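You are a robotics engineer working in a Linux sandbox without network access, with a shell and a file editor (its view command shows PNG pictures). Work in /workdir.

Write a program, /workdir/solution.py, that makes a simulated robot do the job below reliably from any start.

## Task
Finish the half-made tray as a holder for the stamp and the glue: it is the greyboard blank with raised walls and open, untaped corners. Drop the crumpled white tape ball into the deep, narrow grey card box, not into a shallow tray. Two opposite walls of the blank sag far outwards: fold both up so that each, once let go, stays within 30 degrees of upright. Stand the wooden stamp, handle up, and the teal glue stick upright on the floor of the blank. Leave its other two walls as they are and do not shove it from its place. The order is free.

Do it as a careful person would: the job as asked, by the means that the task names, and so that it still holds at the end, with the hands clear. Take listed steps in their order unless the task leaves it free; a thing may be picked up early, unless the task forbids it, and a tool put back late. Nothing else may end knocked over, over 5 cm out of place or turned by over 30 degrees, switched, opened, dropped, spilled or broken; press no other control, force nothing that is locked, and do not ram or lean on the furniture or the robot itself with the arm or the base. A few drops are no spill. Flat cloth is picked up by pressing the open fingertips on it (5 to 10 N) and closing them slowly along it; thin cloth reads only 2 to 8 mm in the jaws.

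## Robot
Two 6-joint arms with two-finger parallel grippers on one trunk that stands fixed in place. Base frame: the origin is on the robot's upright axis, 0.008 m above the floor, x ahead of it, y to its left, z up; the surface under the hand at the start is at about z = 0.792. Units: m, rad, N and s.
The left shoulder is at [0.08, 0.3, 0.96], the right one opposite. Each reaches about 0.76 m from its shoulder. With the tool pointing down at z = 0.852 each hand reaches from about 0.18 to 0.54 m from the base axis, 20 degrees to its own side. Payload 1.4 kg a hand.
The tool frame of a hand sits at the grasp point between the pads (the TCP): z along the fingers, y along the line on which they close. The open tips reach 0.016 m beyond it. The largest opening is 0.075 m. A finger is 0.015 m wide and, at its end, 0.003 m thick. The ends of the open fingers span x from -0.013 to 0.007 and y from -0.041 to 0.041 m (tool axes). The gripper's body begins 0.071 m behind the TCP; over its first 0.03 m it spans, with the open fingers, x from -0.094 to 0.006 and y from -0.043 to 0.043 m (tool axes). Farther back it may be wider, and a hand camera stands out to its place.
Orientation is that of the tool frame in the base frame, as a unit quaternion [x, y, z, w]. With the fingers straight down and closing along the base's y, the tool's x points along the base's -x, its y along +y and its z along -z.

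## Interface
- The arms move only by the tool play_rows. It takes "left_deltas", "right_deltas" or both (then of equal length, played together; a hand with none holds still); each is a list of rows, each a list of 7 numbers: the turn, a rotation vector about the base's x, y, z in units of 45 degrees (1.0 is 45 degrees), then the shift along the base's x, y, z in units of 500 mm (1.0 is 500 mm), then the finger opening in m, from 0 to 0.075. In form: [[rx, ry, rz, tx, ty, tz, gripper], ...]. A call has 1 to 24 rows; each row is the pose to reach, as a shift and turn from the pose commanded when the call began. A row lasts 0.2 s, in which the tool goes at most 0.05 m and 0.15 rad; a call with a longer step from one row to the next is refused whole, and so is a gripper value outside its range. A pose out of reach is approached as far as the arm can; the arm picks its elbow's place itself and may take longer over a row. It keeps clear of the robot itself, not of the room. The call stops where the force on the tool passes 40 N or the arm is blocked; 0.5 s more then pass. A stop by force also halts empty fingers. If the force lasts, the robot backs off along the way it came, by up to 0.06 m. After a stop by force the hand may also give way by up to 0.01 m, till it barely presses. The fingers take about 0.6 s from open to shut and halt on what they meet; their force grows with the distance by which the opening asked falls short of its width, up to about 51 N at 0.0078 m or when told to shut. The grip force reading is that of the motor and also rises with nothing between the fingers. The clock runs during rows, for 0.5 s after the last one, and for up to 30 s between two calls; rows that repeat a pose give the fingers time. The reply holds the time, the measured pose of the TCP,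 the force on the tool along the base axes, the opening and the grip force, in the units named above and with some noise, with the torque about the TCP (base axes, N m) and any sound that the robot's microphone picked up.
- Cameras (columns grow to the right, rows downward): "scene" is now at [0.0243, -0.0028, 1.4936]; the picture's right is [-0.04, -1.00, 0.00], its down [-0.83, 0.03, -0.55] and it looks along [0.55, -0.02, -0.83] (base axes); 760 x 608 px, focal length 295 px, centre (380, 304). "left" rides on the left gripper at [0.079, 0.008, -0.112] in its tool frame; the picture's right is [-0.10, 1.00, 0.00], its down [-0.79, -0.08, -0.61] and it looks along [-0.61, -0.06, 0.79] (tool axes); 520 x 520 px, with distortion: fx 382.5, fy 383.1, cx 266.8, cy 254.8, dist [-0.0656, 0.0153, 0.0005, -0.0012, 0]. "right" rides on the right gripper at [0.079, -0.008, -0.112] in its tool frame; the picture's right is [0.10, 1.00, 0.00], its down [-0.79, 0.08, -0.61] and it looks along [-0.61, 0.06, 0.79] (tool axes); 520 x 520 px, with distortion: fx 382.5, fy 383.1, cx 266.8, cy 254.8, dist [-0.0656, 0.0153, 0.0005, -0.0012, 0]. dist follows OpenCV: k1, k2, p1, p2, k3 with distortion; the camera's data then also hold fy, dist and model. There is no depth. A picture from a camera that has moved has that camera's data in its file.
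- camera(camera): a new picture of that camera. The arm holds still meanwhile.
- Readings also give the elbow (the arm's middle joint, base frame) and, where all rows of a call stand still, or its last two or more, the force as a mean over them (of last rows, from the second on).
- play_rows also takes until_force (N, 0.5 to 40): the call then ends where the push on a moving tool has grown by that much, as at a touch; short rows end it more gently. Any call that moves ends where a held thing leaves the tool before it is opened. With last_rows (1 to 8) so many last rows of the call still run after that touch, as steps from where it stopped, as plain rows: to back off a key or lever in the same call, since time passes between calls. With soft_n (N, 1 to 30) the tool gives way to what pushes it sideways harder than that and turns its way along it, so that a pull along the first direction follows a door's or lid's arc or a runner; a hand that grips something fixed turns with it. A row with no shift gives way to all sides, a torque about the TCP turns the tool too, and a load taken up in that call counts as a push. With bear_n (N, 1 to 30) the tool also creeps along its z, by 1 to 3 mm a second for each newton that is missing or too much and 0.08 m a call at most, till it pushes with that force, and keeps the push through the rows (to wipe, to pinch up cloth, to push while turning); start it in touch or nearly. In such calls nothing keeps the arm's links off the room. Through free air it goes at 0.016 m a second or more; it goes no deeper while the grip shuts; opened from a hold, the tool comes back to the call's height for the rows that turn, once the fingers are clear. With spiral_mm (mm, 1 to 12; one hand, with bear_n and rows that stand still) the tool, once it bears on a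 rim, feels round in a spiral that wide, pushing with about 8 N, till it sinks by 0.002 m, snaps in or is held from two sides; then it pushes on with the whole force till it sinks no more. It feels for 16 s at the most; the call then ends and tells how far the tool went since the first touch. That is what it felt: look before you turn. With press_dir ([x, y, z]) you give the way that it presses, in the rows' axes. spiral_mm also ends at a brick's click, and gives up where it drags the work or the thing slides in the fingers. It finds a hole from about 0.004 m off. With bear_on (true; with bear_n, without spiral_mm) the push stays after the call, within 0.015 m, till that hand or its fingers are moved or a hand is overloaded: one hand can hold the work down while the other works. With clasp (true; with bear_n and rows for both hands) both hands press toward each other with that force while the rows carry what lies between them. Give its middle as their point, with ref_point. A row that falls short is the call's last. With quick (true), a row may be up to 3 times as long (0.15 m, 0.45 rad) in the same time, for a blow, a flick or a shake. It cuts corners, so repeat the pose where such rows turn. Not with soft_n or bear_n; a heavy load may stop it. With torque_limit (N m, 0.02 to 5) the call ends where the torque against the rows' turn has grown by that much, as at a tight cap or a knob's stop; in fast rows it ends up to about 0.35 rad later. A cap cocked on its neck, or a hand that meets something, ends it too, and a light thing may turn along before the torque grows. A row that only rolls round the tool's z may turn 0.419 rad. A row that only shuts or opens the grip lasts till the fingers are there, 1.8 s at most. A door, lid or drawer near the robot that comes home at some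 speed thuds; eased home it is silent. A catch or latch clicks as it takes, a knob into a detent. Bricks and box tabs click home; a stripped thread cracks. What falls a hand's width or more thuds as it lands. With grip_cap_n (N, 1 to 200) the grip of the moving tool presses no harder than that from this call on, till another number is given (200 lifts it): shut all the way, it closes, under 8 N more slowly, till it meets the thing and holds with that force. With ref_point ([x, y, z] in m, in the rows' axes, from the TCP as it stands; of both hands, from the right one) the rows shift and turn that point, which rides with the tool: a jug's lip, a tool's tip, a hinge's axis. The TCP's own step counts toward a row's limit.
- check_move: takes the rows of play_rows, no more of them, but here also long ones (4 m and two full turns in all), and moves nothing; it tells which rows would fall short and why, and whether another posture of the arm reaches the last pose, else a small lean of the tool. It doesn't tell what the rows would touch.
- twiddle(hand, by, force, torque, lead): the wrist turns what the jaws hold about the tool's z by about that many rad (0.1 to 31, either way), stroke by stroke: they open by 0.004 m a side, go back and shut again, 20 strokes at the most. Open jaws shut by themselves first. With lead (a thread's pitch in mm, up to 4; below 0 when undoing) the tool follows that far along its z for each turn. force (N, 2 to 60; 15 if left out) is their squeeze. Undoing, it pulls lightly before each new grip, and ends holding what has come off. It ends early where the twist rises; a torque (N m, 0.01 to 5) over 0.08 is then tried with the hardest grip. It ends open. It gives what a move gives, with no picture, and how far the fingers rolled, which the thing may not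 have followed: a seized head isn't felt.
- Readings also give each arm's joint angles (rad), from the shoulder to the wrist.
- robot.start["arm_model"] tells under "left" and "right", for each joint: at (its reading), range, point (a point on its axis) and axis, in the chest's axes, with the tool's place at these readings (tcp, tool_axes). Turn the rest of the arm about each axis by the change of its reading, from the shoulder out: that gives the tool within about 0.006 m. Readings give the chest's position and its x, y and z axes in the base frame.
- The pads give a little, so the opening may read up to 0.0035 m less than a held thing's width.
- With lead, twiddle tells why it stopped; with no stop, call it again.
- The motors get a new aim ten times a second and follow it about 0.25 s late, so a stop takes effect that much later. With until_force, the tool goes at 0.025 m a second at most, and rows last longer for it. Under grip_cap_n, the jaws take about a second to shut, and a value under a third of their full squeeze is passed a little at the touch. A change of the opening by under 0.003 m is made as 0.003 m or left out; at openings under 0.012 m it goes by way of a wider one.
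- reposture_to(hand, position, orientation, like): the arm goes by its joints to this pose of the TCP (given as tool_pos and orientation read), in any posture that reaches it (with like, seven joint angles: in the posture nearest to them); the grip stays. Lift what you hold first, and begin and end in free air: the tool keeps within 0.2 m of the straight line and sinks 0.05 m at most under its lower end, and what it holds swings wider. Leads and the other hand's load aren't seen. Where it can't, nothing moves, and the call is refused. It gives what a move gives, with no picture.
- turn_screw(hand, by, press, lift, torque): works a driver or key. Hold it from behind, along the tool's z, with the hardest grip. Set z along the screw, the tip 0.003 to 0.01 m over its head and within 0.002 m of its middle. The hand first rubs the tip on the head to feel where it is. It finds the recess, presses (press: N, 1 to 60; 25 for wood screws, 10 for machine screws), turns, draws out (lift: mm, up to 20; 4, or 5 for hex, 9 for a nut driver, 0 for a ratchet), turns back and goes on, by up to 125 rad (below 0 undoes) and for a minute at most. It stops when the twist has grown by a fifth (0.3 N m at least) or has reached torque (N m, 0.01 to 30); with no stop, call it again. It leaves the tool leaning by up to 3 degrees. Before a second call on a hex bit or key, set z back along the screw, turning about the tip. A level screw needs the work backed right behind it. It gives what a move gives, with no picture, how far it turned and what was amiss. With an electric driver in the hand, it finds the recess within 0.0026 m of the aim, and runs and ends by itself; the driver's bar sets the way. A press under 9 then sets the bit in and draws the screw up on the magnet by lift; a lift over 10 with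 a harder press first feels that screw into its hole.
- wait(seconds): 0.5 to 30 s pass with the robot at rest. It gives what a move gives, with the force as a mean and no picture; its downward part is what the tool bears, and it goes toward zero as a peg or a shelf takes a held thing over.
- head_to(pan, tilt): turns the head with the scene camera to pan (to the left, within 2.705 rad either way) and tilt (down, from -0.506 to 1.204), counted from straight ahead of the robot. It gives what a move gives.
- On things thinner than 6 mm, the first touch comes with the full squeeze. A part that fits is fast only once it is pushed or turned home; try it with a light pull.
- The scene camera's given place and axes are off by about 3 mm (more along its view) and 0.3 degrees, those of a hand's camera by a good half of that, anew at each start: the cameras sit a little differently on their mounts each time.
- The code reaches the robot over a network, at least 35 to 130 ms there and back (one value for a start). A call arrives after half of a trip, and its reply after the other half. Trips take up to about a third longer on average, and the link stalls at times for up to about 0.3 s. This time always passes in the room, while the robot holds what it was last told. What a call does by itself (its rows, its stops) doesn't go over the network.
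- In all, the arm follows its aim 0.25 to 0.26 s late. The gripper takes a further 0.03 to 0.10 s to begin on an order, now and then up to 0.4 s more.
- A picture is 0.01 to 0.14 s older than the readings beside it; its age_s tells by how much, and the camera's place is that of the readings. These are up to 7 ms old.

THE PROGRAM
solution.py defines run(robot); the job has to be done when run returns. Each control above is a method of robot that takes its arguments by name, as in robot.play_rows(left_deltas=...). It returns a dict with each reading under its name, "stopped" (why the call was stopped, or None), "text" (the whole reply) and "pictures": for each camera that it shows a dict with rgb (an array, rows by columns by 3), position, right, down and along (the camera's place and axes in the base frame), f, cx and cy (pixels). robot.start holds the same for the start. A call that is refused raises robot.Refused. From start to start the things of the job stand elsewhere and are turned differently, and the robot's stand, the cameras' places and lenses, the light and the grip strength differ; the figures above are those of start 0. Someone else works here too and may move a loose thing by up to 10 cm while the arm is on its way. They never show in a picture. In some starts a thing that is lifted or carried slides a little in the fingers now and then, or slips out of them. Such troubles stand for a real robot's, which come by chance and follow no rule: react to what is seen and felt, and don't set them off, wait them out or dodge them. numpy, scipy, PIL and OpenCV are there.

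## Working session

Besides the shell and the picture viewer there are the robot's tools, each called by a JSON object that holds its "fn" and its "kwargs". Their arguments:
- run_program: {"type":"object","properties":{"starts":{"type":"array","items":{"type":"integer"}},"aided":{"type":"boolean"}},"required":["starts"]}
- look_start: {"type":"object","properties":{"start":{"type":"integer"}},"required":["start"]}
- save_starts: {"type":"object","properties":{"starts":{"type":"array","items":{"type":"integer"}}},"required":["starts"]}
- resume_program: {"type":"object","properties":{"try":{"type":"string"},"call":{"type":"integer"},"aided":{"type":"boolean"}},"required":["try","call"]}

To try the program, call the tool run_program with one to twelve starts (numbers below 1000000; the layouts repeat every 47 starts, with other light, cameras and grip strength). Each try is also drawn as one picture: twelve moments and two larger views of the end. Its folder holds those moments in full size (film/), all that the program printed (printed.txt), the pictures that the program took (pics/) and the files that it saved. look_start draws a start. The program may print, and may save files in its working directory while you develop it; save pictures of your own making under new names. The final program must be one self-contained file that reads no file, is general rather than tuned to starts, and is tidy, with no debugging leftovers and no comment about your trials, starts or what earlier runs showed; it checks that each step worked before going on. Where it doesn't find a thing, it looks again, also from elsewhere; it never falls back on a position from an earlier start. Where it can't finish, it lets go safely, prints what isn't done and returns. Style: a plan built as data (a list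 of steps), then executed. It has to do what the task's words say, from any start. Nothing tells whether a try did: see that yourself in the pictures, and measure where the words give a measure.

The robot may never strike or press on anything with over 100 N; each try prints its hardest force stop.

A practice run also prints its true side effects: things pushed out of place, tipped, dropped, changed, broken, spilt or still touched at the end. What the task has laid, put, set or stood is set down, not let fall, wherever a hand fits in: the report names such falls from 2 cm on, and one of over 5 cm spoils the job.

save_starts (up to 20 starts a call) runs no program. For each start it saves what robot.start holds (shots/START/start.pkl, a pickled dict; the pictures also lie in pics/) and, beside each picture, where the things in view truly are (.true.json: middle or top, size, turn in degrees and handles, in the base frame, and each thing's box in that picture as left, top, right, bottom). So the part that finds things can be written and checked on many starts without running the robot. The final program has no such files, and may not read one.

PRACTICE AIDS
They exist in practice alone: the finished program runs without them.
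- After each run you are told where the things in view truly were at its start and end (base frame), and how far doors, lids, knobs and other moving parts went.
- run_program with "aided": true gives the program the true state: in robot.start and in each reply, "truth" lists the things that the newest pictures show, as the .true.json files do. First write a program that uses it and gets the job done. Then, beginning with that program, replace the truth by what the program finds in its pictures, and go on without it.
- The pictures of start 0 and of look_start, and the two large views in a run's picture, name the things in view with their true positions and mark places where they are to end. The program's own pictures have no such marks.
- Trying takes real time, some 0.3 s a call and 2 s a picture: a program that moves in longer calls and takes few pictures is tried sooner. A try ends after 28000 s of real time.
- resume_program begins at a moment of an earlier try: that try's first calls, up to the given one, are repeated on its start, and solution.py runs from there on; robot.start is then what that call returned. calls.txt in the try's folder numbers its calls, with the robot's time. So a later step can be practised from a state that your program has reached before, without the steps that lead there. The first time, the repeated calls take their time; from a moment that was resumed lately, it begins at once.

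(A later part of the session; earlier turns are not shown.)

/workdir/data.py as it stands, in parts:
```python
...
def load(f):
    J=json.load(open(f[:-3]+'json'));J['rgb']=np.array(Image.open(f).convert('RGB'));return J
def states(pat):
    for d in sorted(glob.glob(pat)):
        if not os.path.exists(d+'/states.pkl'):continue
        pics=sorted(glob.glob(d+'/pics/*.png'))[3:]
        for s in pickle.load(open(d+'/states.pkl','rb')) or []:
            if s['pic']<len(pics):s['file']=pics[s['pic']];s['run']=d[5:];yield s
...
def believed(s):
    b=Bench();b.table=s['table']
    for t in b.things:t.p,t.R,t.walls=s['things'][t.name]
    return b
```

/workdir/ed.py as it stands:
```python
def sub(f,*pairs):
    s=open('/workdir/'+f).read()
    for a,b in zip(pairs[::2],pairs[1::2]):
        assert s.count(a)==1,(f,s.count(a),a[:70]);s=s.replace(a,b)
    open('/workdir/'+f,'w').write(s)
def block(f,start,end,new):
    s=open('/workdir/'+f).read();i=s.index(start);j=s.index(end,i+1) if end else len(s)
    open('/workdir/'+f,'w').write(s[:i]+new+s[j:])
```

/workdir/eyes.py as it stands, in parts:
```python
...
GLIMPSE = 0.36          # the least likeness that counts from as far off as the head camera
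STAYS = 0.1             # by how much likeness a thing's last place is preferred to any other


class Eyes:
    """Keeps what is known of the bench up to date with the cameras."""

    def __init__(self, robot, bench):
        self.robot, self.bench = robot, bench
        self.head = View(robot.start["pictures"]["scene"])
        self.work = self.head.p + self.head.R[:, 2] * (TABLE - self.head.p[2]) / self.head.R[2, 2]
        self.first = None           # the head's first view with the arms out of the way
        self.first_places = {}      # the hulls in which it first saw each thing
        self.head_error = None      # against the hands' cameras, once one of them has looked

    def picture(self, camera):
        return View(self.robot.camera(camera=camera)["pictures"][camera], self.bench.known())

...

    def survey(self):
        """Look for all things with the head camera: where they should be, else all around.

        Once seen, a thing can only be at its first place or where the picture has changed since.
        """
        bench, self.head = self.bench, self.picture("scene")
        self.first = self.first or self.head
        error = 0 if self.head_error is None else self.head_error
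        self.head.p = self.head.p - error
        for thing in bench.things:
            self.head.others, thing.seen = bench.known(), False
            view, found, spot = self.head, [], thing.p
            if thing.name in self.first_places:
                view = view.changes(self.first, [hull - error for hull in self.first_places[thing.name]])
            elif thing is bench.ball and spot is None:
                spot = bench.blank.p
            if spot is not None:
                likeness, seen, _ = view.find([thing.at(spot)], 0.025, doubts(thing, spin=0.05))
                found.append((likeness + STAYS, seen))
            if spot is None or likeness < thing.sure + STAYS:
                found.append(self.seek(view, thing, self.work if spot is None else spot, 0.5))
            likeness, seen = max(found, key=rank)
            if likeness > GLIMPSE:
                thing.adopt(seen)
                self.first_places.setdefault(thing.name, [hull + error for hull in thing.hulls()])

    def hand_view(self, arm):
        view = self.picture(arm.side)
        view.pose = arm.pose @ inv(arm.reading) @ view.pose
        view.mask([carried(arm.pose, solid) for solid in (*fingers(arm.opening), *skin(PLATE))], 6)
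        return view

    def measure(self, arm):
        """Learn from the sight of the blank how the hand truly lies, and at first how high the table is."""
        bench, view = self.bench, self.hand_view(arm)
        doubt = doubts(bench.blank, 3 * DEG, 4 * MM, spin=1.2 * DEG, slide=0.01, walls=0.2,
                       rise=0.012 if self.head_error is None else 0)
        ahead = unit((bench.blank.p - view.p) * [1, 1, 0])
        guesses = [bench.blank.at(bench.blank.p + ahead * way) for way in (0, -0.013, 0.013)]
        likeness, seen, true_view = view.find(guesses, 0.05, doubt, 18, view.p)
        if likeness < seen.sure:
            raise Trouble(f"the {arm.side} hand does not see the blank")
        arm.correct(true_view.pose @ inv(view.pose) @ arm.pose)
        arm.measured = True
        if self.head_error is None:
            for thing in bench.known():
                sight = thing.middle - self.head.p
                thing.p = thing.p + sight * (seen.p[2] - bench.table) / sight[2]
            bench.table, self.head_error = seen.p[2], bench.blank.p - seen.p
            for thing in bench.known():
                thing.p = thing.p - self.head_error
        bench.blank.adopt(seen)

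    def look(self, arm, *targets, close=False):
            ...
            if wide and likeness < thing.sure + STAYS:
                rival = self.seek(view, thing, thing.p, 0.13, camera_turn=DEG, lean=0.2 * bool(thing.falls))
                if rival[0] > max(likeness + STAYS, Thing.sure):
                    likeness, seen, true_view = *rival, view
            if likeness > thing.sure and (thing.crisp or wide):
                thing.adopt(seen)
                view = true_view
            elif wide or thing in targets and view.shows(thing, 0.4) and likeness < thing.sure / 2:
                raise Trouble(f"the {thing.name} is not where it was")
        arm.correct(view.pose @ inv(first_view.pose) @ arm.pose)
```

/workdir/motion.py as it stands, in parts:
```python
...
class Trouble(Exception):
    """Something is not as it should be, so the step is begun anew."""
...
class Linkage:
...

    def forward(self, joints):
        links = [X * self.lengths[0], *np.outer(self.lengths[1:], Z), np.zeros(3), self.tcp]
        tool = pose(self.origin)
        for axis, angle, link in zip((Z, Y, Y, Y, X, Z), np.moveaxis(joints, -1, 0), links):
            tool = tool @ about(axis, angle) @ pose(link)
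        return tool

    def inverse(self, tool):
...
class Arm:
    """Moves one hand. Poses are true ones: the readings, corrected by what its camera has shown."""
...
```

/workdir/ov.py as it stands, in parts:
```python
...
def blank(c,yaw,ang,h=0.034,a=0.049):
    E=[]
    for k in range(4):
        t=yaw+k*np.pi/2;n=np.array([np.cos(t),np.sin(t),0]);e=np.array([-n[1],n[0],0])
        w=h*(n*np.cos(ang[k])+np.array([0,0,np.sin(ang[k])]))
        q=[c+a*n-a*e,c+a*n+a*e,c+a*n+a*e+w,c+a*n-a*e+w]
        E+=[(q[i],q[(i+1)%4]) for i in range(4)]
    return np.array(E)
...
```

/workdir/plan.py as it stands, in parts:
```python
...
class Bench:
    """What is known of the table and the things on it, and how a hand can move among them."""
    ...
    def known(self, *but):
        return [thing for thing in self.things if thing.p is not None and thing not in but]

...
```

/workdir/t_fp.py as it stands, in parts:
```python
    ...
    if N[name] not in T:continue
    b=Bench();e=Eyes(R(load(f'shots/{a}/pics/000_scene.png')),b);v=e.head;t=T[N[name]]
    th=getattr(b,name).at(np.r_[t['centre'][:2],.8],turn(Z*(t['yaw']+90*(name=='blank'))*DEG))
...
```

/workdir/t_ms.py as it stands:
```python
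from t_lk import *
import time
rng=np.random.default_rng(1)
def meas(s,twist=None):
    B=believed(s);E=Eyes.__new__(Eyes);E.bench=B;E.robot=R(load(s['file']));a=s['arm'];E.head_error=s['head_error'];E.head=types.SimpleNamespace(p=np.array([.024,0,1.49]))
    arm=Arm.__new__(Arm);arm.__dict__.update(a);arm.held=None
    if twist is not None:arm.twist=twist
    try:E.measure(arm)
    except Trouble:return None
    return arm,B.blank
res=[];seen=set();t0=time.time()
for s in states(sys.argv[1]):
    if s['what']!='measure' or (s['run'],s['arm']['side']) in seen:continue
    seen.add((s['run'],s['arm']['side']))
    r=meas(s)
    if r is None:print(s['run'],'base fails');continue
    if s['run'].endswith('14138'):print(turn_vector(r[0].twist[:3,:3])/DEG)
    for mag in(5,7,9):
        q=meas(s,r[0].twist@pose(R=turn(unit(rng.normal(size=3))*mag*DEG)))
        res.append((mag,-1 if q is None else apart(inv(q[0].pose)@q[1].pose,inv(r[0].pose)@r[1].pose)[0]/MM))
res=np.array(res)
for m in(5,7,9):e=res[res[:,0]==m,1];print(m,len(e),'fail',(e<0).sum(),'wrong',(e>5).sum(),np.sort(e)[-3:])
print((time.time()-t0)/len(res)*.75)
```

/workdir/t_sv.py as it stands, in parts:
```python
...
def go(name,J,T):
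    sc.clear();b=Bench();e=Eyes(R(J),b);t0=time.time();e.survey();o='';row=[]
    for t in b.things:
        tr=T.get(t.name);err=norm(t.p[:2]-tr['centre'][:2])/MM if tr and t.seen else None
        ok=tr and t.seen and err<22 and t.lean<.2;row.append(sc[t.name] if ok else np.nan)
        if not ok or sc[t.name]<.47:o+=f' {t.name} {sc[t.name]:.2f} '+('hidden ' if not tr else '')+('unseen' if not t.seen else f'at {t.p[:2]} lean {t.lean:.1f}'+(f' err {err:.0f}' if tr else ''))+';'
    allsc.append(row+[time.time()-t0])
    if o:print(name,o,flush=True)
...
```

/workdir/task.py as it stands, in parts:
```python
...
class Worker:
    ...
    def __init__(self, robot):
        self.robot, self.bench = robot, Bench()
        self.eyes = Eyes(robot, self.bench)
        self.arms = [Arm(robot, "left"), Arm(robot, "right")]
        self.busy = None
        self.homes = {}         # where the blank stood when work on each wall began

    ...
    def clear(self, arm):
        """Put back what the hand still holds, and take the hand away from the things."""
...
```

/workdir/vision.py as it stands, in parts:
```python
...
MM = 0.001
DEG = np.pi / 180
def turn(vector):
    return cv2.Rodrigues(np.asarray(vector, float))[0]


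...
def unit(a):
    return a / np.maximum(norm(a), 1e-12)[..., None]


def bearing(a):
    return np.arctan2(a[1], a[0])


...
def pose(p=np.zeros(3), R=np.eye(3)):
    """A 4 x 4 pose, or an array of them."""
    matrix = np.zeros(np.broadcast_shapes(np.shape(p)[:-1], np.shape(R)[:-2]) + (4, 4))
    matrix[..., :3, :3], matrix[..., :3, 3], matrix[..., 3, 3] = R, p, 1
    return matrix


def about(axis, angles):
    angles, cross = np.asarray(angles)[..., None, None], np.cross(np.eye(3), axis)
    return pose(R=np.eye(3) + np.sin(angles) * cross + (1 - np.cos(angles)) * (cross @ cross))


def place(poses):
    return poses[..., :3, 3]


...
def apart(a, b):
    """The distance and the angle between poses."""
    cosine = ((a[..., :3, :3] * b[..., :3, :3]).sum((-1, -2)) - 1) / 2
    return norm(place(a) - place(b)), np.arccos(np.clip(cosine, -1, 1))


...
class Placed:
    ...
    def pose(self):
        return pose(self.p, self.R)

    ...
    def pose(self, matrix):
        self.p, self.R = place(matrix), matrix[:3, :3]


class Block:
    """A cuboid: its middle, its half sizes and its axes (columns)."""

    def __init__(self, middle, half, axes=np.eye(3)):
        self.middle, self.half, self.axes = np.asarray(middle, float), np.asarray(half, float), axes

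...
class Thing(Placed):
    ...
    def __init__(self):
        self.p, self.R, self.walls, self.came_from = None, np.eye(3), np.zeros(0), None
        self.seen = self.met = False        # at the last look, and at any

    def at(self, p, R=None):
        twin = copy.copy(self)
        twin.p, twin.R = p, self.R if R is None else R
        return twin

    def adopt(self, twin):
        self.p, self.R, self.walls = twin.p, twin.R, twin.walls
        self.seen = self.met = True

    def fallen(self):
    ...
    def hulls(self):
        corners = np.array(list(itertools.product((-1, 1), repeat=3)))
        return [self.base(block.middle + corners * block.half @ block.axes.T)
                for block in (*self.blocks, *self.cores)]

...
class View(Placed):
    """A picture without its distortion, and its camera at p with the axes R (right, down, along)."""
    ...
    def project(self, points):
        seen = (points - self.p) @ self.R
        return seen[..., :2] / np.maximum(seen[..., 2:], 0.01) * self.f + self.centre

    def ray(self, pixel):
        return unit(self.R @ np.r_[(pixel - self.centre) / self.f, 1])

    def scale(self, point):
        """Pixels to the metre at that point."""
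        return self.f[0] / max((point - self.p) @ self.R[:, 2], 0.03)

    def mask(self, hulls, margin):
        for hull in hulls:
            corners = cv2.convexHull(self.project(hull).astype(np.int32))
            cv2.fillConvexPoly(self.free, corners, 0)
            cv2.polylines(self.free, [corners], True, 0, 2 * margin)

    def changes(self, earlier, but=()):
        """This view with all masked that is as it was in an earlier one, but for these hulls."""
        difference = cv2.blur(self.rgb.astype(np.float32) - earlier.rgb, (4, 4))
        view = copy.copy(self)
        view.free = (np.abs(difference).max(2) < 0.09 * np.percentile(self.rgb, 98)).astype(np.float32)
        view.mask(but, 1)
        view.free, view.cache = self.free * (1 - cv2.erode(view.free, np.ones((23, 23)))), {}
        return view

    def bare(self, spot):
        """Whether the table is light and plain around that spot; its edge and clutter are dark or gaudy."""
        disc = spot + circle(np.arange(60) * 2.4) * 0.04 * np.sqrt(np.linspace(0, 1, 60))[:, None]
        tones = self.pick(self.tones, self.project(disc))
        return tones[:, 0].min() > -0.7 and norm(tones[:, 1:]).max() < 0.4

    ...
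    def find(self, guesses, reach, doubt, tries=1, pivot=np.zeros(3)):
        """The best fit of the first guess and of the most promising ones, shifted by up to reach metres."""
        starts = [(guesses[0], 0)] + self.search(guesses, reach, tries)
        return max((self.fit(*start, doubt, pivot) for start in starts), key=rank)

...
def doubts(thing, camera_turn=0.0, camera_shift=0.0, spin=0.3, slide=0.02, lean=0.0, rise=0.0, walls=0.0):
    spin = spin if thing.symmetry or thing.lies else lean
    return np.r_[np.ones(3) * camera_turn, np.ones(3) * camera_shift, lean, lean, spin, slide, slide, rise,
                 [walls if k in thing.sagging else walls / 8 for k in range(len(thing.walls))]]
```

```bash
cd /workdir && mkdir -p bak1 && cp vision.py motion.py plan.py eyes.py task.py bak1/ && cat t_lk.py | head -30 && python3 - <<'E'
from ed import *
sub('vision.py',
'''        self.p, self.R = place(matrix), matrix[:3, :3]

''','''        self.p, self.R = place(matrix), matrix[:3, :3]

    def at(self, p, R=None):
        twin = copy.copy(self)
        twin.p, twin.R = p, self.R if R is None else R
        return twin

''',
'''    def at(self, p, R=None):
        twin = copy.copy(self)
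        twin.p, twin.R = p, self.R if R is None else R
        return twin

    def adopt''','''    def adopt''')
sub('motion.py',
'''    def forward(self, joints):
        links = [X * self.lengths[0], *np.outer(self.lengths[1:], Z), np.zeros(3), self.tcp]
        tool = pose(self.origin)
        for axis, angle, link in zip((Z, Y, Y, Y, X, Z), np.moveaxis(joints, -1, 0), links):
            tool = tool @ about(axis, angle) @ pose(link)
        return tool
''','''    def chain(self, joints):
        """The poses of the links' ends, from the arm's root to the tool."""
        links = [X * self.lengths[0], *np.outer(self.lengths[1:], Z), np.zeros(3), self.tcp]
        ends = [pose(self.origin)]
        for axis, angle, link in zip((Z, Y, Y, Y, X, Z), np.moveaxis(joints, -1, 0), links):
            ends.append(ends[-1] @ about(axis, angle) @ pose(link))
        return ends

    def forward(self, joints):
        return self.chain(joints)[-1]
''')
sub('eyes.py',
'''STAYS = 0.1             # by how much likeness a thing's last place is preferred to any other
''','''STAYS = 0.1             # by how much likeness a thing's last place is preferred to any other
LINK_RADIUS = 0.055
''',
'''    def __init__(self, robot, bench):
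        self.robot, self.bench = robot, bench
''','''    def __init__(self, robot, bench, arms):
        self.robot, self.bench, self.arms = robot, bench, arms
''',
'''        self.head_error = None      #''','''        self.mirages = {}           # the hulls in which a hand's camera has since missed it
        self.confirmed = set()      # the things that a hand's camera has seen
        self.head_error = None      #''',
'''    def survey(self):
        """Look for all things with the head camera: where they should be, else all around.

        Once seen, a thing can only be at its first place or where the picture has changed since.
        """
        bench, self.head = self.bench, self.picture("scene")
''','''    def head_view(self):
        view = self.picture("scene")
        for arm in self.arms:
            ends = place(np.array(arm.linkage.chain(arm.joints)))
            for link in np.stack([ends[:-1], ends[1:]], 1):
                view.mask([link], round(LINK_RADIUS * view.scale(link.mean(0))))
        return view

    def survey(self):
        """Look for all things with the head camera: where they should be, else all around.

        Once seen, a thing can only be at its first place or where the picture has changed since.
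        """
        bench, self.head = self.bench, self.head_view()
''',
'''            view, found, spot = self.head, [], thing.p
            if thing.name in self.first_places:
                view = view.changes(self.first, [hull - error for hull in self.first_places[thing.name]])
''','''            view, found, spot = self.head.without(self.mirages.get(thing, [])), [], thing.p
            if thing in self.first_places:
                view = view.changes(self.first, [hull - error for hull in self.first_places[thing]])
''',
'self.first_places.setdefault(thing.name,','self.first_places.setdefault(thing,',
'''        likeness, seen, true_view = view.find(guesses, 0.05, doubt, 18, view.p)
        if likeness < seen.sure:
            raise Trouble(f"the {arm.side} hand does not see the blank")
''','''        rolled = [view.at(view.p, view.R @ turn(Z * roll * DEG)) for roll in (0, -5, 5)]
        likeness, seen, true_view = max((twin.find(guesses, 0.05, doubt, 9, view.p) for twin in rolled), key=rank)
        if likeness < seen.sure:
            self.miss(bench.blank)
''',
'''        bench.blank.adopt(seen)
''','''        self.confirm(bench.blank, seen)
''',
'''                thing.adopt(seen)
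                view = true_view
''','''                self.confirm(thing, seen)
                view = true_view
''',
'''                raise Trouble(f"the {thing.name} is not where it was")
''','''                self.miss(thing)
''',
'''    def measure(self, arm):
''','''    def confirm(self, thing, seen):
        thing.adopt(seen)
        self.confirmed.add(thing)
        self.mirages.pop(thing, None)

    def miss(self, thing):
        """If only the head camera has ever seen it, it has taken something else for it."""
        if thing.seen and thing not in self.confirmed:
            self.mirages.setdefault(thing, []).extend(thing.hulls())
            self.first_places.pop(thing, None)
        raise Trouble(f"the {thing.name} is not where it was")

    def measure(self, arm):
''')
sub('vision.py',
'''    def changes(self, earlier, but=()):
''','''    def without(self, hulls):
        if not hulls:
            return self
        view = copy.copy(self)
        view.free, view.cache = self.free.copy(), {}
        view.mask(hulls, 1)
        return view

    def changes(self, earlier, but=()):
''')
sub('task.py',
'''        self.eyes = Eyes(robot, self.bench)
        self.arms = [Arm(robot, "left"), Arm(robot, "right")]
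''','''        self.arms = [Arm(robot, "left"), Arm(robot, "right")]
        self.eyes = Eyes(robot, self.bench, self.arms)
''')
E
grep -n "\.met\b\|wrap(\|\.ray(" vision.py motion.py plan.py eyes.py task.py
```

```text
# replay looks
from data import *
import types
class R:
    def __init__(s,J):s.J=J
    def camera(s,camera):return {'pictures':{camera:s.J}}
def replay(s):
    B=believed(s)
    for t in B.things:t.met=True
    E=Eyes.__new__(Eyes);E.bench=B;E.robot=R(load(s['file']));a=s['arm']
    arm=Arm.__new__(Arm);arm.__dict__.update(a);arm.held=a['held'] and getattr(B,a['held'])
    err=None
    try:E.look(arm,*[getattr(B,n) for n in s['targets']],**s['kw'])
    except Trouble as e:err=e
    return B,arm,err
if __name__=='__main__':
  _f=View.find;L=[]
  def f(self,g,*a,**k):
    r=_f(self,g,*a,**k)
    if r[1].name=='blank':L.append((len(g),round(r[0],2),(r[1].walls[1::2]/DEG).round()))
    return r
  View.find=f;n=0
  for s in states(sys.argv[1]):
    if s['what']!='look' or 'blank' not in s.get('targets',[]):continue
    L.clear();B,arm,err=replay(s);w=B.blank.walls[1::2]/DEG;n+=1
    if err or (np.minimum(abs(w-39),abs(w-75.5))>6).any() or (w<s['things']['blank'][2][1::2]/DEG-10).any():print(s['run'],s['call'],err,s['things']['blank'][2][1::2]/DEG,L,flush=True)
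  print(n)
vision.py:41:def wrap(angle):
vision.py:159:        self.seen = self.met = False        # at the last look, and at any
vision.py:163:        self.seen = self.met = True
vision.py:316:        return [twin for twin in super().resting(spot) if not self.met or twin.R[:, 0] @ self.R[:, 0] > 0.75]
```

```bash
cd /workdir && python3 - <<'E'
from ed import *
block('vision.py','    def mask(self, hulls, margin):','    def bare(self, spot):',
'''    def outside(self, hulls, margin):
        """An image that is 0 within so many pixels of these hulls, else 1."""
        image = np.ones_like(self.free)
        for hull in hulls:
            corners = cv2.convexHull(self.project(hull).astype(np.int32))
            cv2.fillConvexPoly(image, corners, 0)
            cv2.polylines(image, [corners], True, 0, 2 * margin)
        return image

    def mask(self, hulls, margin):
        self.free *= self.outside(hulls, margin)

    def changes(self, earlier, but):
        """This view with all masked that is as it was in an earlier one, but where the given image is 1."""
        difference = cv2.blur(self.rgb.astype(np.float32) - earlier.rgb, (4, 4))
        changed = (np.abs(difference).max(2) > 0.09 * np.percentile(self.rgb, 98)).astype(np.float32)
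        view = copy.copy(self)
        view.free, view.cache = self.free * np.maximum(cv2.dilate(changed, np.ones((23, 23))), but), {}
        return view

''')
sub('vision.py',
'''def wrap(angle):
    return (angle + np.pi) % (2 * np.pi) - np.pi


''','',
'''    def ray(self, pixel):
        return unit(self.R @ np.r_[(pixel - self.centre) / self.f, 1])

''','',
'''        self.seen = self.met = False        # at the last look, and at any
''','''        self.seen = self.met = False        # at the last look, and ever from close by
''',
'''        self.p, self.R, self.walls = twin.p, twin.R, twin.walls
        self.seen = self.met = True
''','''        self.p, self.R, self.walls = twin.p, twin.R, twin.walls
        self.seen, self.met = True, self.met or close
''',
'def adopt(self, twin):','def adopt(self, twin, close=True):')
block('eyes.py','    def confirm(self','    def measure(self','''    def miss(self, thing, likeness):
        """A thing that is plainly not there, and was never seen from close by, was a mirage."""
        if thing.seen and not thing.met and likeness < thing.sure / 2:
            self.mirages.setdefault(thing, []).extend(thing.hulls())
            self.first_places.pop(thing, None)
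        raise Trouble(f"the {thing.name} is not where it was")

''')
sub('eyes.py',
'''        self.confirmed = set()      # the things that a hand's camera has seen
''','',
'''        self.mirages = {}           # the hulls in which a hand's camera has since missed it
''','''        self.mirages = {}           # the hulls in which it has taken something else for each thing
''',
'''            view, found, spot = self.head.without(self.mirages.get(thing, [])), [], thing.p
            if thing in self.first_places:
                view = view.changes(self.first, [hull - error for hull in self.first_places[thing]])
            elif thing is bench.ball and spot is None:
                spot = bench.blank.p
''','''            if thing in self.first_places:
                anyway = 1 - self.head.outside([hull - error for hull in self.first_places[thing]], 12)
            else:
                anyway = self.head.outside(self.mirages.get(thing, []), 1)
            view, found = self.head.changes(self.first, anyway), []
            spot = bench.blank.p if thing is bench.ball and thing.p is None else thing.p
''',
'''                thing.adopt(seen)
                self.first_places''','''                thing.adopt(seen, close=False)
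                self.first_places''',
'self.miss(bench.blank)','self.miss(bench.blank, likeness)',
'self.miss(thing)','self.miss(thing, likeness)',
'self.confirm(bench.blank, seen)','bench.blank.adopt(seen)',
'self.confirm(thing, seen)','thing.adopt(seen)')
sub('t_sv.py','Eyes(R(J),b)','Eyes(R(J),b,[])')
sub('t_fp.py',"000_scene.png')),b)","000_scene.png')),b,[])")
E
OMP_NUM_THREADS=1 python3 t_ms.py 'runs/02[123]_*' & 
cat > t_am.py <<'E'
# arm mask on a run's survey pictures
from data import *
import types,re
d=sys.argv[1]
st=pickle.load(open('shots/0/start.pkl','rb'))
rob=types.SimpleNamespace(start=st)
arms=[Arm(rob,'left'),Arm(rob,'right')]
fs=sorted(glob.glob(d+'/pics/*_scene.png'))
class R:
    start={'pictures':{'scene':load(fs[0])}}
    def camera(s,camera):return {'pictures':{'scene':load(s.f)}}
r=R();b=Bench();e=Eyes(r,b,arms)
for a in arms:a.joints=np.array([bearing(e.work-a.linkage.origin)+np.sign(a.linkage.origin[1])*85*DEG,-.25,1.75,1.25,0,0])
for f in fs[1:int(sys.argv[2])+1]:
    r.f=f;e.survey();print([(t.name,t.seen and (t.p[:2]*1000).round()) for t in b.things])
im=e.head.rgb.copy();im[e.head.free==0,0]=255;Image.fromarray(im).save('pics/m.png')
E
OMP_NUM_THREADS=1 python3 t_am.py runs/023_start14114 10; wait
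```

```text
[('blank', array([ 389., -465.])), ('box', array([ 485., -312.])), ('stamp', array([ 422., -629.])), ('glue', array([ 520., -223.])), ('ball', array([ 390., -465.]))]
[('blank', array([ 389., -465.])), ('box', array([ 485., -312.])), ('stamp', array([ 422., -629.])), ('glue', array([ 520., -223.])), ('ball', array([ 391., -464.]))]
[('blank', array([ 389., -465.])), ('box', array([ 485., -312.])), ('stamp', array([ 422., -629.])), ('glue', array([ 520., -223.])), ('ball', array([ 392., -463.]))]
[('blank', array([ 389., -465.])), ('box', array([ 485., -312.])), ('stamp', array([ 422., -629.])), ('glue', array([ 520., -223.])), ('ball', array([ 393., -463.]))]
[('blank', array([ 389., -465.])), ('box', array([ 485., -312.])), ('stamp', array([ 422., -629.])), ('glue', array([ 520., -223.])), ('ball', array([ 393., -463.]))]
[('blank', array([ 392., -467.])), ('box', array([ 485., -312.])), ('stamp', array([ 422., -629.])), ('glue', array([ 520., -223.])), ('ball', array([ 396., -463.]))]
[('blank', array([ 392., -462.])), ('box', array([ 485., -312.])), ('stamp', array([ 422., -629.])), ('glue', array([ 520., -223.])), ('ball', array([ 397., -464.]))]
[('blank', array([ 392., -462.])), ('box', array([ 485., -312.])), ('stamp', array([ 422., -629.])), ('glue', array([ 520., -223.])), ('ball', False)]
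[('blank', array([ 392., -462.])), ('box', array([ 485., -312.])), ('stamp', array([ 376., -483.])), ('glue', array([ 520., -223.])), ('ball', False)]
[('blank', array([ 392., -462.])), ('box', array([ 485., -312.])), ('stamp', array([ 376., -482.])), ('glue', array([ 430., -462.])), ('ball', False)]
[-1.3   4.08 -5.49]
[-1.12  0.44 -4.31]
5 66 fail 0 wrong 2 [ 4.24  7.3  13.26]
7 66 fail 0 wrong 2 [ 4.83  6.6  15.45]
9 66 fail 0 wrong 8 [10.25 10.6  17.21]
0.985561554179047
```

View /workdir/pics/m.png

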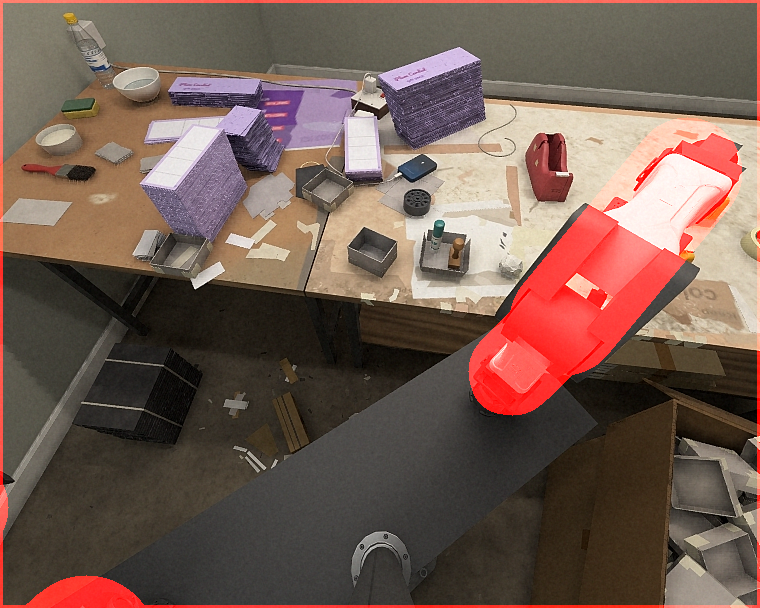

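```bash
cd /workdir && sed -i 's/^LINK_RADIUS = 0.055/LINK_RADIUS = 0.065/' eyes.py && cat > t_ms2.py <<'E'
from t_lk import *
import time
rng=np.random.default_rng(1)
_f=View.find;L=[]
def f(self,g,*a,**k):
    r=_f(self,g,*a,**k);L.append(round(r[0],2));return r
View.find=f
def meas(s,twist=None):
    L.clear()
    B=believed(s);E=Eyes.__new__(Eyes);E.bench=B;E.robot=R(load(s['file']));a=s['arm'];E.head_error=s['head_error'];E.head=types.SimpleNamespace(p=np.array([.024,0,1.49]))
    arm=Arm.__new__(Arm);arm.__dict__.update(a);arm.held=None
    if twist is not None:arm.twist=twist
    try:E.measure(arm)
    except Trouble:return None
    return arm,B.blank,list(L)
res=[];seen=set();t0=time.time()
for s in states(sys.argv[1]):
    if s['what']!='measure' or (s['run'],s['arm']['side']) in seen:continue
    seen.add((s['run'],s['arm']['side']))
    r=meas(s)
    if r is None:print(s['run'],'base fails');continue
    for mag in(5,7,9):
        tw=unit(rng.normal(size=3))*mag
        q=meas(s,r[0].twist@pose(R=turn(tw*DEG)))
        e=-1 if q is None else apart(inv(q[0].pose)@q[1].pose,inv(r[0].pose)@r[1].pose)[0]/MM
        res.append((mag,e))
        if e>5:print(s['run'],s['arm']['side'],tw,round(e,1),r[2],q[2],(q[1].p-r[1].p)/MM,r[1].walls/DEG,q[1].walls/DEG,flush=True)
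res=np.array(res)
for m in(5,7,9):e=res[res[:,0]==m,1];print(m,len(e),'fail',(e<0).sum(),'wrong',(e>5).sum(),np.sort(e)[-3:])
print((time.time()-t0)/len(res)*.75)
E
OMP_NUM_THREADS=1 python3 t_ms2.py 'runs/02[123]_*' | sed 's/np.float[0-9]*//g'
```

```text
021_start18 left [ 1.78  8.57 -2.08] 10.6 [(0.72), (0.72), (0.74)] [(0.63), (0.64), (0.63)] [ 4.58 -4.56  0.  ] [71.75 75.5  72.78 76.15] [71.94 73.85 73.42 67.28]
021_start4 right [-0.02  8.7  -2.29] 5.2 [(0.76), (0.76), (0.76)] [(0.65), (0.66), (0.64)] [ 1.82 -2.59  0.  ] [72.52 39.88 72.41 38.97] [72.6  35.49 73.54 40.  ]
021_start46 left [-5.63  3.06  6.32] 6.3 [(0.73), (0.73), (0.73)] [(0.66), (0.66), (0.28)] [ 5.75 -2.31  0.  ] [72.65 38.57 72.69 37.08] [72.66 39.85 71.81 33.91]
022_start9427 right [-3.32 -6.14  0.54] 15.5 [(0.7), (0.7), (0.71)] [(0.54), (0.58), (0.52)] [-8.8  -9.98  0.  ] [72.85 38.08 73.02 37.26] [72.95 42.15 73.85 53.17]
022_start9430 right [-5.22 -6.67 -3.02] 7.6 [(0.77), (0.77), (0.77)] [(0.57), (0.58), (0.57)] [ 8.91 -0.03  0.  ] [72.65 37.36 72.85 37.35] [73.12 35.54 72.93 36.25]
023_start14127 right [-5.94 -6.07 -2.99] 17.2 [(0.65), (0.65), (0.64)] [(0.5), (0.5), (0.49)] [-8.73 -4.37  0.  ] [72.98 38.94 72.9  37.24] [72.92 39.64 73.63 46.73]
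023_start14137 right [-3.6  -5.84 -1.38] 6.6 [(0.76), (0.76), (0.75)] [(0.6), (0.59), (0.59)] [-4.51  3.53  0.  ] [72.57 37.56 72.63 39.04] [72.77 40.01 70.83 36.17]
023_start14137 right [0.95 8.95 0.25] 5.4 [(0.76), (0.76), (0.75)] [(0.57), (0.57), (0.58)] [3.37 2.64 0.  ] [72.57 37.56 72.63 39.04] [72.89 35.98 73.38 38.51]
023_start14140 left [ 3.09  3.91 -0.41] 13.3 [(0.66), (0.66), (0.66)] [(0.65), (0.47), (0.64)] [ 6.08 -6.7   0.  ] [71.65 75.38 72.82 74.69] [71.82 74.9  72.67 63.16]
023_start14140 left [8.64 2.11 1.35] 7.9 [(0.66), (0.66), (0.66)] [(0.61), (0.46), (0.62)] [ 5.32 -1.08  0.  ] [71.65 75.38 72.82 74.69] [71.77 74.17 72.89 68.04]
023_start14142 left [-4.76 -6.4  -4.17] 10.3 [(0.71), (0.7), (0.68)] [(0.61), (0.31), (0.53)] [-4.1  -0.03  0.  ] [71.96 76.63 73.1  73.49] [71.84 76.53 72.36 84.55]
023_start14143 left [ 0.07  3.57 -3.5 ] 7.3 [(0.69), (0.68), (0.68)] [(0.59), (0.34), (0.64)] [ 0.67 -5.64  0.  ] [72.37 75.8  73.4  73.21] [72.38 77.37 73.29 66.48]
5 66 fail 0 wrong 2 [ 4.24  7.3  13.26]
7 66 fail 0 wrong 2 [ 4.83  6.6  15.45]
9 66 fail 0 wrong 8 [10.25 10.6  17.21]
0.9328035098133665
```

```bash
cd /workdir && python3 - <<'E'
from ed import *
sub('eyes.py','''        rolled = [view.at(view.p, view.R @ turn(Z * roll * DEG)) for roll in (0, -5, 5)]
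        likeness, seen, true_view = max((twin.find(guesses, 0.05, doubt, 9, view.p) for twin in rolled), key=rank)
''','''        true_view = view
        for rolls in (0, -5, 5), (0,):
            rolled = [view.at(view.p, true_view.R @ turn(Z * roll * DEG)) for roll in rolls]
            likeness, seen, true_view = max((twin.find(guesses, 0.05, doubt, 9, view.p) for twin in rolled), key=rank)
''')
E
OMP_NUM_THREADS=1 python3 t_ms2.py 'runs/02[123]_*' | sed 's/np.float[0-9]*//g' & OMP_NUM_THREADS=1 python3 t_sv.py 'runs/02[12]_*' | tail; wait
```

```text
021_start18 left [ 1.78  8.57 -2.08] 8.9 [(0.72), (0.72), (0.74), (0.72)] [(0.64), (0.65), (0.63), (0.63)] [ 3.57 -3.64  0.  ] [71.71 75.01 72.74 75.66] [71.76 73.96 72.98 68.29]
021_start4 right [-0.02  8.7  -2.29] 5.1 [(0.76), (0.76), (0.76), (0.76)] [(0.66), (0.64), (0.64), (0.65)] [ 0.45 -2.89  0.  ] [72.54 39.87 72.43 38.91] [72.6  35.86 73.75 39.84]
022_start9427 right [-3.32 -6.14  0.54] 5.2 [(0.7), (0.7), (0.71), (0.71)] [(0.54), (0.57), (0.6), (0.61)] [-4.08  4.35  0.  ] [72.76 37.85 72.85 37.63] [72.66 40.51 71.62 37.04]
022_start9430 right [-5.22 -6.67 -3.02] 7.9 [(0.77), (0.77), (0.77), (0.77)] [(0.57), (0.57), (0.57), (0.6)] [ 1.96 -1.97  0.  ] [72.54 37.3  72.82 37.67] [73.15 36.89 72.19 36.71]
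022_start9432 left [-0.79 -3.71 -3.26] 12.1 [(0.65), (0.64), (0.65), (0.65)] [(0.55), (0.49), (0.56), (0.56)] [-8.65  6.62  0.  ] [72.22 74.87 72.21 74.2 ] [72.26 75.63 72.48 86.24]
023_start14127 right [-5.94 -6.07 -2.99] 8.3 [(0.65), (0.65), (0.64), (0.65)] [(0.5), (0.51), (0.48), (0.52)] [-3.86 -1.13  0.  ] [72.95 39.17 72.82 37.11] [72.88 41.14 72.73 36.14]
023_start14137 right [-3.6  -5.84 -1.38] 6.5 [(0.76), (0.76), (0.75), (0.76)] [(0.59), (0.59), (0.59), (0.61)] [-6.4   1.65  0.  ] [72.59 37.86 72.65 38.87] [72.8  40.   71.16 36.84]
023_start14140 left [ 3.09  3.91 -0.41] 13.0 [(0.66), (0.66), (0.66), (0.65)] [(0.66), (0.44), (0.65), (0.66)] [ 7.64 -8.12  0.  ] [71.75 75.42 73.1  74.43] [71.76 75.01 72.64 63.53]
023_start14142 left [-4.76 -6.4  -4.17] 10.6 [(0.71), (0.7), (0.68), (0.7)] [(0.61), (0.32), (0.57), (0.61)] [-6.85  0.21  0.  ] [71.97 76.58 73.12 73.37] [71.92 76.69 72.76 84.92]
023_start14143 left [ 0.07  3.57 -3.5 ] 7.3 [(0.69), (0.68), (0.68), (0.7)] [(0.59), (0.36), (0.63), (0.64)] [-0.32 -7.67  0.  ] [72.4  75.81 73.46 73.  ] [72.4  77.   73.3  65.43]
5 66 fail 0 wrong 3 [ 7.35 12.11 13.04]
7 66 fail 0 wrong 2 [4.72 5.19 6.52]
9 66 fail 0 wrong 5 [ 8.29  8.87 10.65]
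1.3032351289734696
021_start39  ball 0.47 at [0.63 0.03] lean 0.0 err 15;
022_start9426  ball 0.46 at [0.56 0.  ] lean 0.0 err 2;
022_start9427  stamp 0.42 at [ 0.68 -0.13] lean 0.0 err 9;
24
[[ 0.56  0.48  0.42  0.49  0.46 12.16]
 [ 0.58  0.56  0.59  0.5   0.51 14.85]
 [ 0.62  0.6   0.67  0.52  0.56 19.28]
 [ 0.7   0.68  0.76  0.59  0.66 26.63]]
```

```bash
cd /workdir && python3 - <<'E'
from ed import *
sub('eyes.py','''        bench, view = self.bench, self.hand_view(arm)
        doubt = doubts(bench.blank, 3 * DEG, 4 * MM, spin=1.2 * DEG, slide=0.01, walls=0.2,
                       rise=0.012 if self.head_error is None else 0)
''','''        bench, view, first = self.bench, self.hand_view(arm), self.head_error is None
        doubt = doubts(bench.blank, 3 * DEG, 4 * MM, spin=1.2 * DEG, slide=0.01, walls=0.2 * first, rise=0.012 * first)
''','''        if self.head_error is None:
            for thing in bench.known():
''','''        if first:
            for thing in bench.known():
''')
E
OMP_NUM_THREADS=1 python3 t_ms2.py 'runs/02[123]_*' | sed 's/np.float[0-9]*//g'; ./mk.sh vision.py motion.py plan.py eyes.py task.py dbg.py
```

```text
021_start46 left [-5.63  3.06  6.32] 5.4 [(0.72), (0.71), (0.73), (0.73)] [(0.65), (0.67), (0.26), (0.67)] [ 2.33 -3.67  0.  ] [72.77 38.17 72.19 38.18] [72.77 38.17 72.19 38.18]
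022_start9427 right [-3.32 -6.14  0.54] 6.0 [(0.7), (0.7), (0.7), (0.7)] [(0.53), (0.55), (0.52), (0.57)] [-7.21  3.67  0.  ] [72.85 37.47 73.   37.37] [72.85 37.47 73.   37.37]
022_start9430 right [-5.22 -6.67 -3.02] 7.1 [(0.77), (0.77), (0.77), (0.76)] [(0.55), (0.56), (0.54), (0.56)] [10.1  -2.98  0.  ] [72.92 37.75 72.75 38.16] [72.92 37.75 72.75 38.16]
022_start9433 left [-4.77  7.63 -0.05] 6.3 [(0.69), (0.68), (0.69), (0.69)] [(0.47), (0.46), (0.45), (0.5)] [ 2.65 -1.28  0.  ] [72.55 36.94 72.5  75.24] [72.55 36.94 72.5  75.24]
023_start14127 right [-5.94 -6.07 -2.99] 8.9 [(0.64), (0.65), (0.64), (0.65)] [(0.47), (0.47), (0.47), (0.48)] [-4.26  0.01  0.  ] [72.98 38.09 73.19 37.38] [72.98 38.09 73.19 37.38]
023_start14137 right [-3.6  -5.84 -1.38] 7.4 [(0.76), (0.76), (0.76), (0.76)] [(0.55), (0.54), (0.55), (0.59)] [-9.36 -0.25  0.  ] [72.78 38.51 72.54 38.18] [72.78 38.51 72.54 38.18]
5 66 fail 0 wrong 0 [2.93 3.26 4.09]
7 66 fail 0 wrong 2 [4.97 6.01 7.39]
9 66 fail 0 wrong 4 [6.33 7.1  8.92]
1.263391462239352
1509 solution.py
```

{"fn": "run_program", "kwargs": {"starts": [14114,14138,18814,18837,18846,18801,18802,18805,18806,18807,18808,18810]}}

```text
start 14114: the program ran to its end; ended at 193 s after 126 calls; force stops 0; side effects: none; picture: runs/024_start14114/film.png
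truly, at the start (base frame, m): crumpled tape ball middle [0.385, -0.462, 0.83], turned -131.0 degrees; deep card box middle [0.482, -0.31, 0.836], turned -153.0 degrees; blank wall middle [0.427, -0.415, 0.818], turned to 39.2 degrees (shut 0.0, open 90.0); greyboard blank middle [0.384, -0.461, 0.807], turned -133.0 degrees; glue stick middle [0.516, -0.221, 0.854], turned -132.0 degrees; blank wall middle [0.344, -0.424, 0.824], turned to 73.1 degrees (shut 0.0, open 90.0); blank wall middle [0.424, -0.499, 0.824], turned to 73.1 degrees (shut 0.0, open 90.0); black tape spool middle [0.572, -0.507, 0.826], turned -111.0 degrees; blank wall middle [0.606, -0.466, 0.807], turned to 0.0 degrees (shut 0.0, open 90.0); cream card strip middle [0.638, -0.11, 0.806], turned -131.0 degrees; cream card strip middle [0.648, -0.085, 0.808], turned -131.0 degrees; spoilt blank middle [0.633, -0.535, 0.807], turned -69.0 degrees; grey card tray middle [0.745, -0.326, 0.826], turned -158.0 degrees; white card strip middle [0.657, 0.055, 0.806], turned -131.0 degrees; cream card strip middle [0.716, -0.114, 0.806], turned -131.0 degrees; blank wall middle [0.702, -0.508, 0.807], turned to 0.0 degrees (shut 0.0, open 90.0)
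truly, at the end (base frame, m): crumpled tape ball middle [0.478, -0.305, 0.83], turned -113.0 degrees; deep card box middle [0.482, -0.31, 0.836], turned -153.0 degrees; blank wall middle [0.353, -0.496, 0.824], turned to 76.6 degrees (shut 0.0, open 90.0); blank wall middle [0.426, -0.417, 0.824], turned to 76.6 degrees (shut 0.0, open 90.0); lot stamp middle [0.373, -0.471, 0.845], turned 136.0 degrees; greyboard blank middle [0.39, -0.457, 0.807], turned -133.0 degrees; glue stick middle [0.409, -0.437, 0.856], turned -154.0 degrees; tape roll middle [0.155, -0.81, 0.878], turned to -0.0 degrees (shut 0.0, open 360.0); tape dispenser middle [0.134, -0.834, 0.853], turned -131.0 degrees; blank wall middle [0.35, -0.42, 0.824], turned to 73.7 degrees (shut 0.0, open 90.0); tape strip end middle [0.102, -0.872, 0.889], turned -131.0 degrees; tape strip middle [0.082, -0.894, 0.889], turned -131.0 degrees; blank wall middle [0.43, -0.494, 0.824], turned to 73.7 degrees (shut 0.0, open 90.0)
truly, parts that move: blank wall turns from 0 (shut) to 90 (open) degrees: 39.2 at the start, 38.9 to 39.2 on the way, 38.9 at the end; blank wall turns from 0 (shut) to 90 (open) degrees: 73.1 at the start, 73.1 to 73.2 on the way, 73.2 at the end; blank wall turns from 0 (shut) to 90 (open) degrees: 73.1 at the start, 73.1 to 73.2 on the way, 73.2 at the end; blank wall turns from 0 (shut) to 90 (open) degrees: 0 at the start, 0 to 0 on the way, 0 at the end; blank wall turns from 0 (shut) to 90 (open) degrees: 0 at the start, 0 to 0 on the way, 0 at the end; tape roll turns from 0 (shut) to 360 (open) degrees: -0 at the start, -0 to -0 on the way, -0 at the end; blank wall turns from 0 (shut) to 90 (open) degrees: 39.2 at the start, 38.9 to 39.2 on the way, 38.9 at the end; blank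 wall turns from 0 (shut) to 90 (open) degrees: -0.1 at the start, -0.1 to -0.1 on the way, -0.1 at the end
Done: the tape ball is in the deep box
Done: the blank's right wall stays up
Done: the blank's left wall stays up
Done: the stamp stands in the blank
Done: the glue stick stands in the blank

start 14138: the program ran to its end; ended at 195 s after 120 calls; force stops 0; side effects: none; picture: runs/024_start14138/film.png
truly, at the start (base frame, m): crumpled tape ball middle [0.572, -0.09, 0.822], turned -95.0 degrees; deep card box middle [0.696, 0.104, 0.829], turned -95.0 degrees; blank wall middle [0.563, -0.153, 0.81], turned to 39.2 degrees (shut 0.0, open 90.0); blank wall middle [0.579, -0.028, 0.81], turned to 39.2 degrees (shut 0.0, open 90.0); lot stamp middle [0.672, -0.148, 0.836], turned 91.0 degrees; greyboard blank middle [0.571, -0.09, 0.799], turned -97.0 degrees; glue stick middle [0.567, 0.179, 0.847], turned -31.0 degrees; cream card strip middle [0.563, 0.369, 0.8], turned -95.0 degrees; cream card strip middle [0.569, 0.343, 0.799], turned -95.0 degrees; white card strip middle [0.488, 0.488, 0.799], turned -95.0 degrees; blank wall middle [0.517, -0.084, 0.816], turned to 73.1 degrees (shut 0.0, open 90.0); cream card strip middle [0.635, 0.386, 0.799], turned -95.0 degrees; tape roll middle [0.592, -0.507, 0.871], turned to -0.0 degrees (shut 0.0, open 360.0); grey card tray middle [0.531, 0.558, 0.817], turned 173.0 degrees; cream card strip middle [0.537, 0.562, 0.801], turned 156.0 degrees; blank wall middle [0.625, -0.097, 0.816], turned to 73.1 degrees (shut 0.0, open 90.0)
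truly, at the end (base frame, m): crumpled tape ball middle [0.704, 0.107, 0.822], turned -60.0 degrees; deep card box middle [0.696, 0.104, 0.829], turned -95.0 degrees; blank wall middle [0.563, -0.142, 0.817], turned to 76.3 degrees (shut 0.0, open 90.0); blank wall middle [0.579, -0.035, 0.817], turned to 76.9 degrees (shut 0.0, open 90.0); lot stamp middle [0.564, -0.113, 0.838], turned 171.0 degrees; greyboard blank middle [0.571, -0.088, 0.799], turned -98.0 degrees; glue stick middle [0.554, -0.065, 0.849], turned -61.0 degrees; tape roll middle [0.592, -0.507, 0.871], turned to -0.0 degrees (shut 0.0, open 360.0); tape strip end middle [0.585, -0.588, 0.882], turned -95.0 degrees; tape dispenser middle [0.589, -0.539, 0.846], turned -95.0 degrees; tape strip middle [0.582, -0.618, 0.882], turned -95.0 degrees; grey card tray middle [0.116, -0.619, 0.675], turned 7.0 degrees; white card strip middle [0.488, 0.488, 0.799], turned -95.0 degrees; grey card tray middle [0.16, -0.699, 0.649], turned -104.0 degrees; grey card tray middle [0.531, 0.558, 0.817], turned 173.0 degrees; cream card strip middle [0.537, 0.562, 0.801], turned 156.0 degrees
truly, parts that move: blank wall turns from 0 (shut) to 90 (open) degrees: 39.2 at the start, 38 to 39.2 on the way, 38 at the end; blank wall turns from 0 (shut) to 90 (open) degrees: 39.2 at the start, 38.9 to 39.2 on the way, 38.9 at the end; blank wall turns from 0 (shut) to 90 (open) degrees: 73.1 at the start, 73.1 to 73.2 on the way, 73.2 at the end; tape roll turns from 0 (shut) to 360 (open) degrees: -0 at the start, -0 to -0 on the way, -0 at the end; blank wall turns from 0 (shut) to 90 (open) degrees: 73.1 at the start, 73.1 to 73.2 on the way, 73.2 at the end; blank wall turns from 0 (shut) to 90 (open) degrees: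 0 at the start, 0 to 0 on the way, 0 at the end; blank wall turns from 0 (shut) to 90 (open) degrees: 0 at the start, 0 to 0 on the way, 0 at the end; blank wall turns from 0 (shut) to 90 (open) degrees: -0.1 at the start, -0.1 to -0.1 on the way, -0.1 at the end
Done: the tape ball is in the deep box
Done: the blank's right wall stays up
Done: the blank's left wall stays up
Done: the stamp stands in the blank
Done: the glue stick stands in the blank

start 18814: the program ran to its end; ended at 197 s after 120 calls; force stops 0; side effects: none; picture: runs/024_start18814/film.png
truly, at the start (base frame, m): crumpled tape ball middle [0.599, -0.054, 0.818], turned -86.0 degrees; deep card box middle [0.56, 0.122, 0.824], turned -108.0 degrees; blank wall middle [0.6, -0.117, 0.806], turned to 39.2 degrees (shut 0.0, open 90.0); blank wall middle [0.596, 0.008, 0.806], turned to 39.2 degrees (shut 0.0, open 90.0); lot stamp middle [0.736, -0.147, 0.832], turned 74.0 degrees; greyboard blank middle [0.598, -0.055, 0.795], turned -88.0 degrees; glue stick middle [0.521, 0.208, 0.843], turned -87.0 degrees; cream card strip middle [0.529, 0.374, 0.795], turned -86.0 degrees; cream card strip middle [0.518, 0.398, 0.796], turned -86.0 degrees; white card strip middle [0.425, 0.503, 0.795], turned -86.0 degrees; white card strip middle [0.543, 0.471, 0.795], turned -86.0 degrees; grey card tray middle [0.458, 0.579, 0.812], turned -178.0 degrees; blank wall middle [0.543, -0.056, 0.812], turned to 73.1 degrees (shut 0.0, open 90.0); tape roll middle [0.683, -0.463, 0.866], turned to -0.0 degrees (shut 0.0, open 360.0); tape dispenser middle [0.685, -0.495, 0.841], turned -86.0 degrees; slim lilac cover middle [0.625, 0.584, 0.846], turned 179.0 degrees
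truly, at the end (base frame, m): crumpled tape ball middle [0.559, 0.126, 0.818], turned -76.0 degrees; deep card box middle [0.56, 0.122, 0.824], turned -108.0 degrees; blank wall middle [0.602, -0.102, 0.812], turned to 75.1 degrees (shut 0.0, open 90.0); blank wall middle [0.598, 0.006, 0.812], turned to 75.9 degrees (shut 0.0, open 90.0); lot stamp middle [0.591, -0.064, 0.833], turned 14.0 degrees; greyboard blank middle [0.6, -0.048, 0.795], turned -88.0 degrees; glue stick middle [0.58, -0.03, 0.844], turned -108.0 degrees; white card strip middle [0.425, 0.503, 0.795], turned -86.0 degrees; grey card tray middle [0.458, 0.579, 0.812], turned -178.0 degrees; cream card strip middle [0.462, 0.584, 0.797], turned 165.0 degrees; grey card tray middle [0.231, -0.648, 0.671], turned 16.0 degrees; grey card strip middle [0.474, 0.68, 0.81], turned -160.0 degrees; white card strip middle [0.474, 0.689, 0.813], turned -166.0 degrees; grey card tray middle [0.101, -0.679, 0.65], turned 31.0 degrees; white card strip middle [0.474, 0.682, 0.805], turned -173.0 degrees; white card strip middle [0.474, 0.691, 0.812], turned -172.0 degrees
truly, parts that move: blank wall turns from 0 (shut) to 90 (open) degrees: 39.2 at the start, 39.2 to 39.2 on the way, 39.2 at the end; blank wall turns from 0 (shut) to 90 (open) degrees: 39.2 at the start, 38.7 to 39.2 on the way, 38.7 at the end; blank wall turns from 0 (shut) to 90 (open) degrees: 73.1 at the start, 73.1 to 73.2 on the way, 73.2 at the end; tape roll turns from 0 (shut) to 360 (open) degrees: -0 at the start, -0 to -0 on the way, -0 at the end; blank wall turns from 0 (shut) to 90 (open) degrees: 73.1 at the start, 73.1 to 73.2 on the way, 73.2 at the end; blank wall turns from 0 (shut) to 90 (open) degrees: 0 at the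 start, 0 to 0 on the way, 0 at the end; blank wall turns from 0 (shut) to 90 (open) degrees: 0 at the start, 0 to 0 on the way, 0 at the end; blank wall turns from 0 (shut) to 90 (open) degrees: -0.1 at the start, -0.1 to -0.1 on the way, -0.1 at the end
Done: the tape ball is in the deep box
Done: the blank's right wall stays up
Done: the blank's left wall stays up
Done: the stamp stands in the blank
Done: the glue stick stands in the blank

start 18837: the program ran to its end; ended at 211 s after 122 calls; force stops 0; side effects: none; picture: runs/024_start18837/film.png
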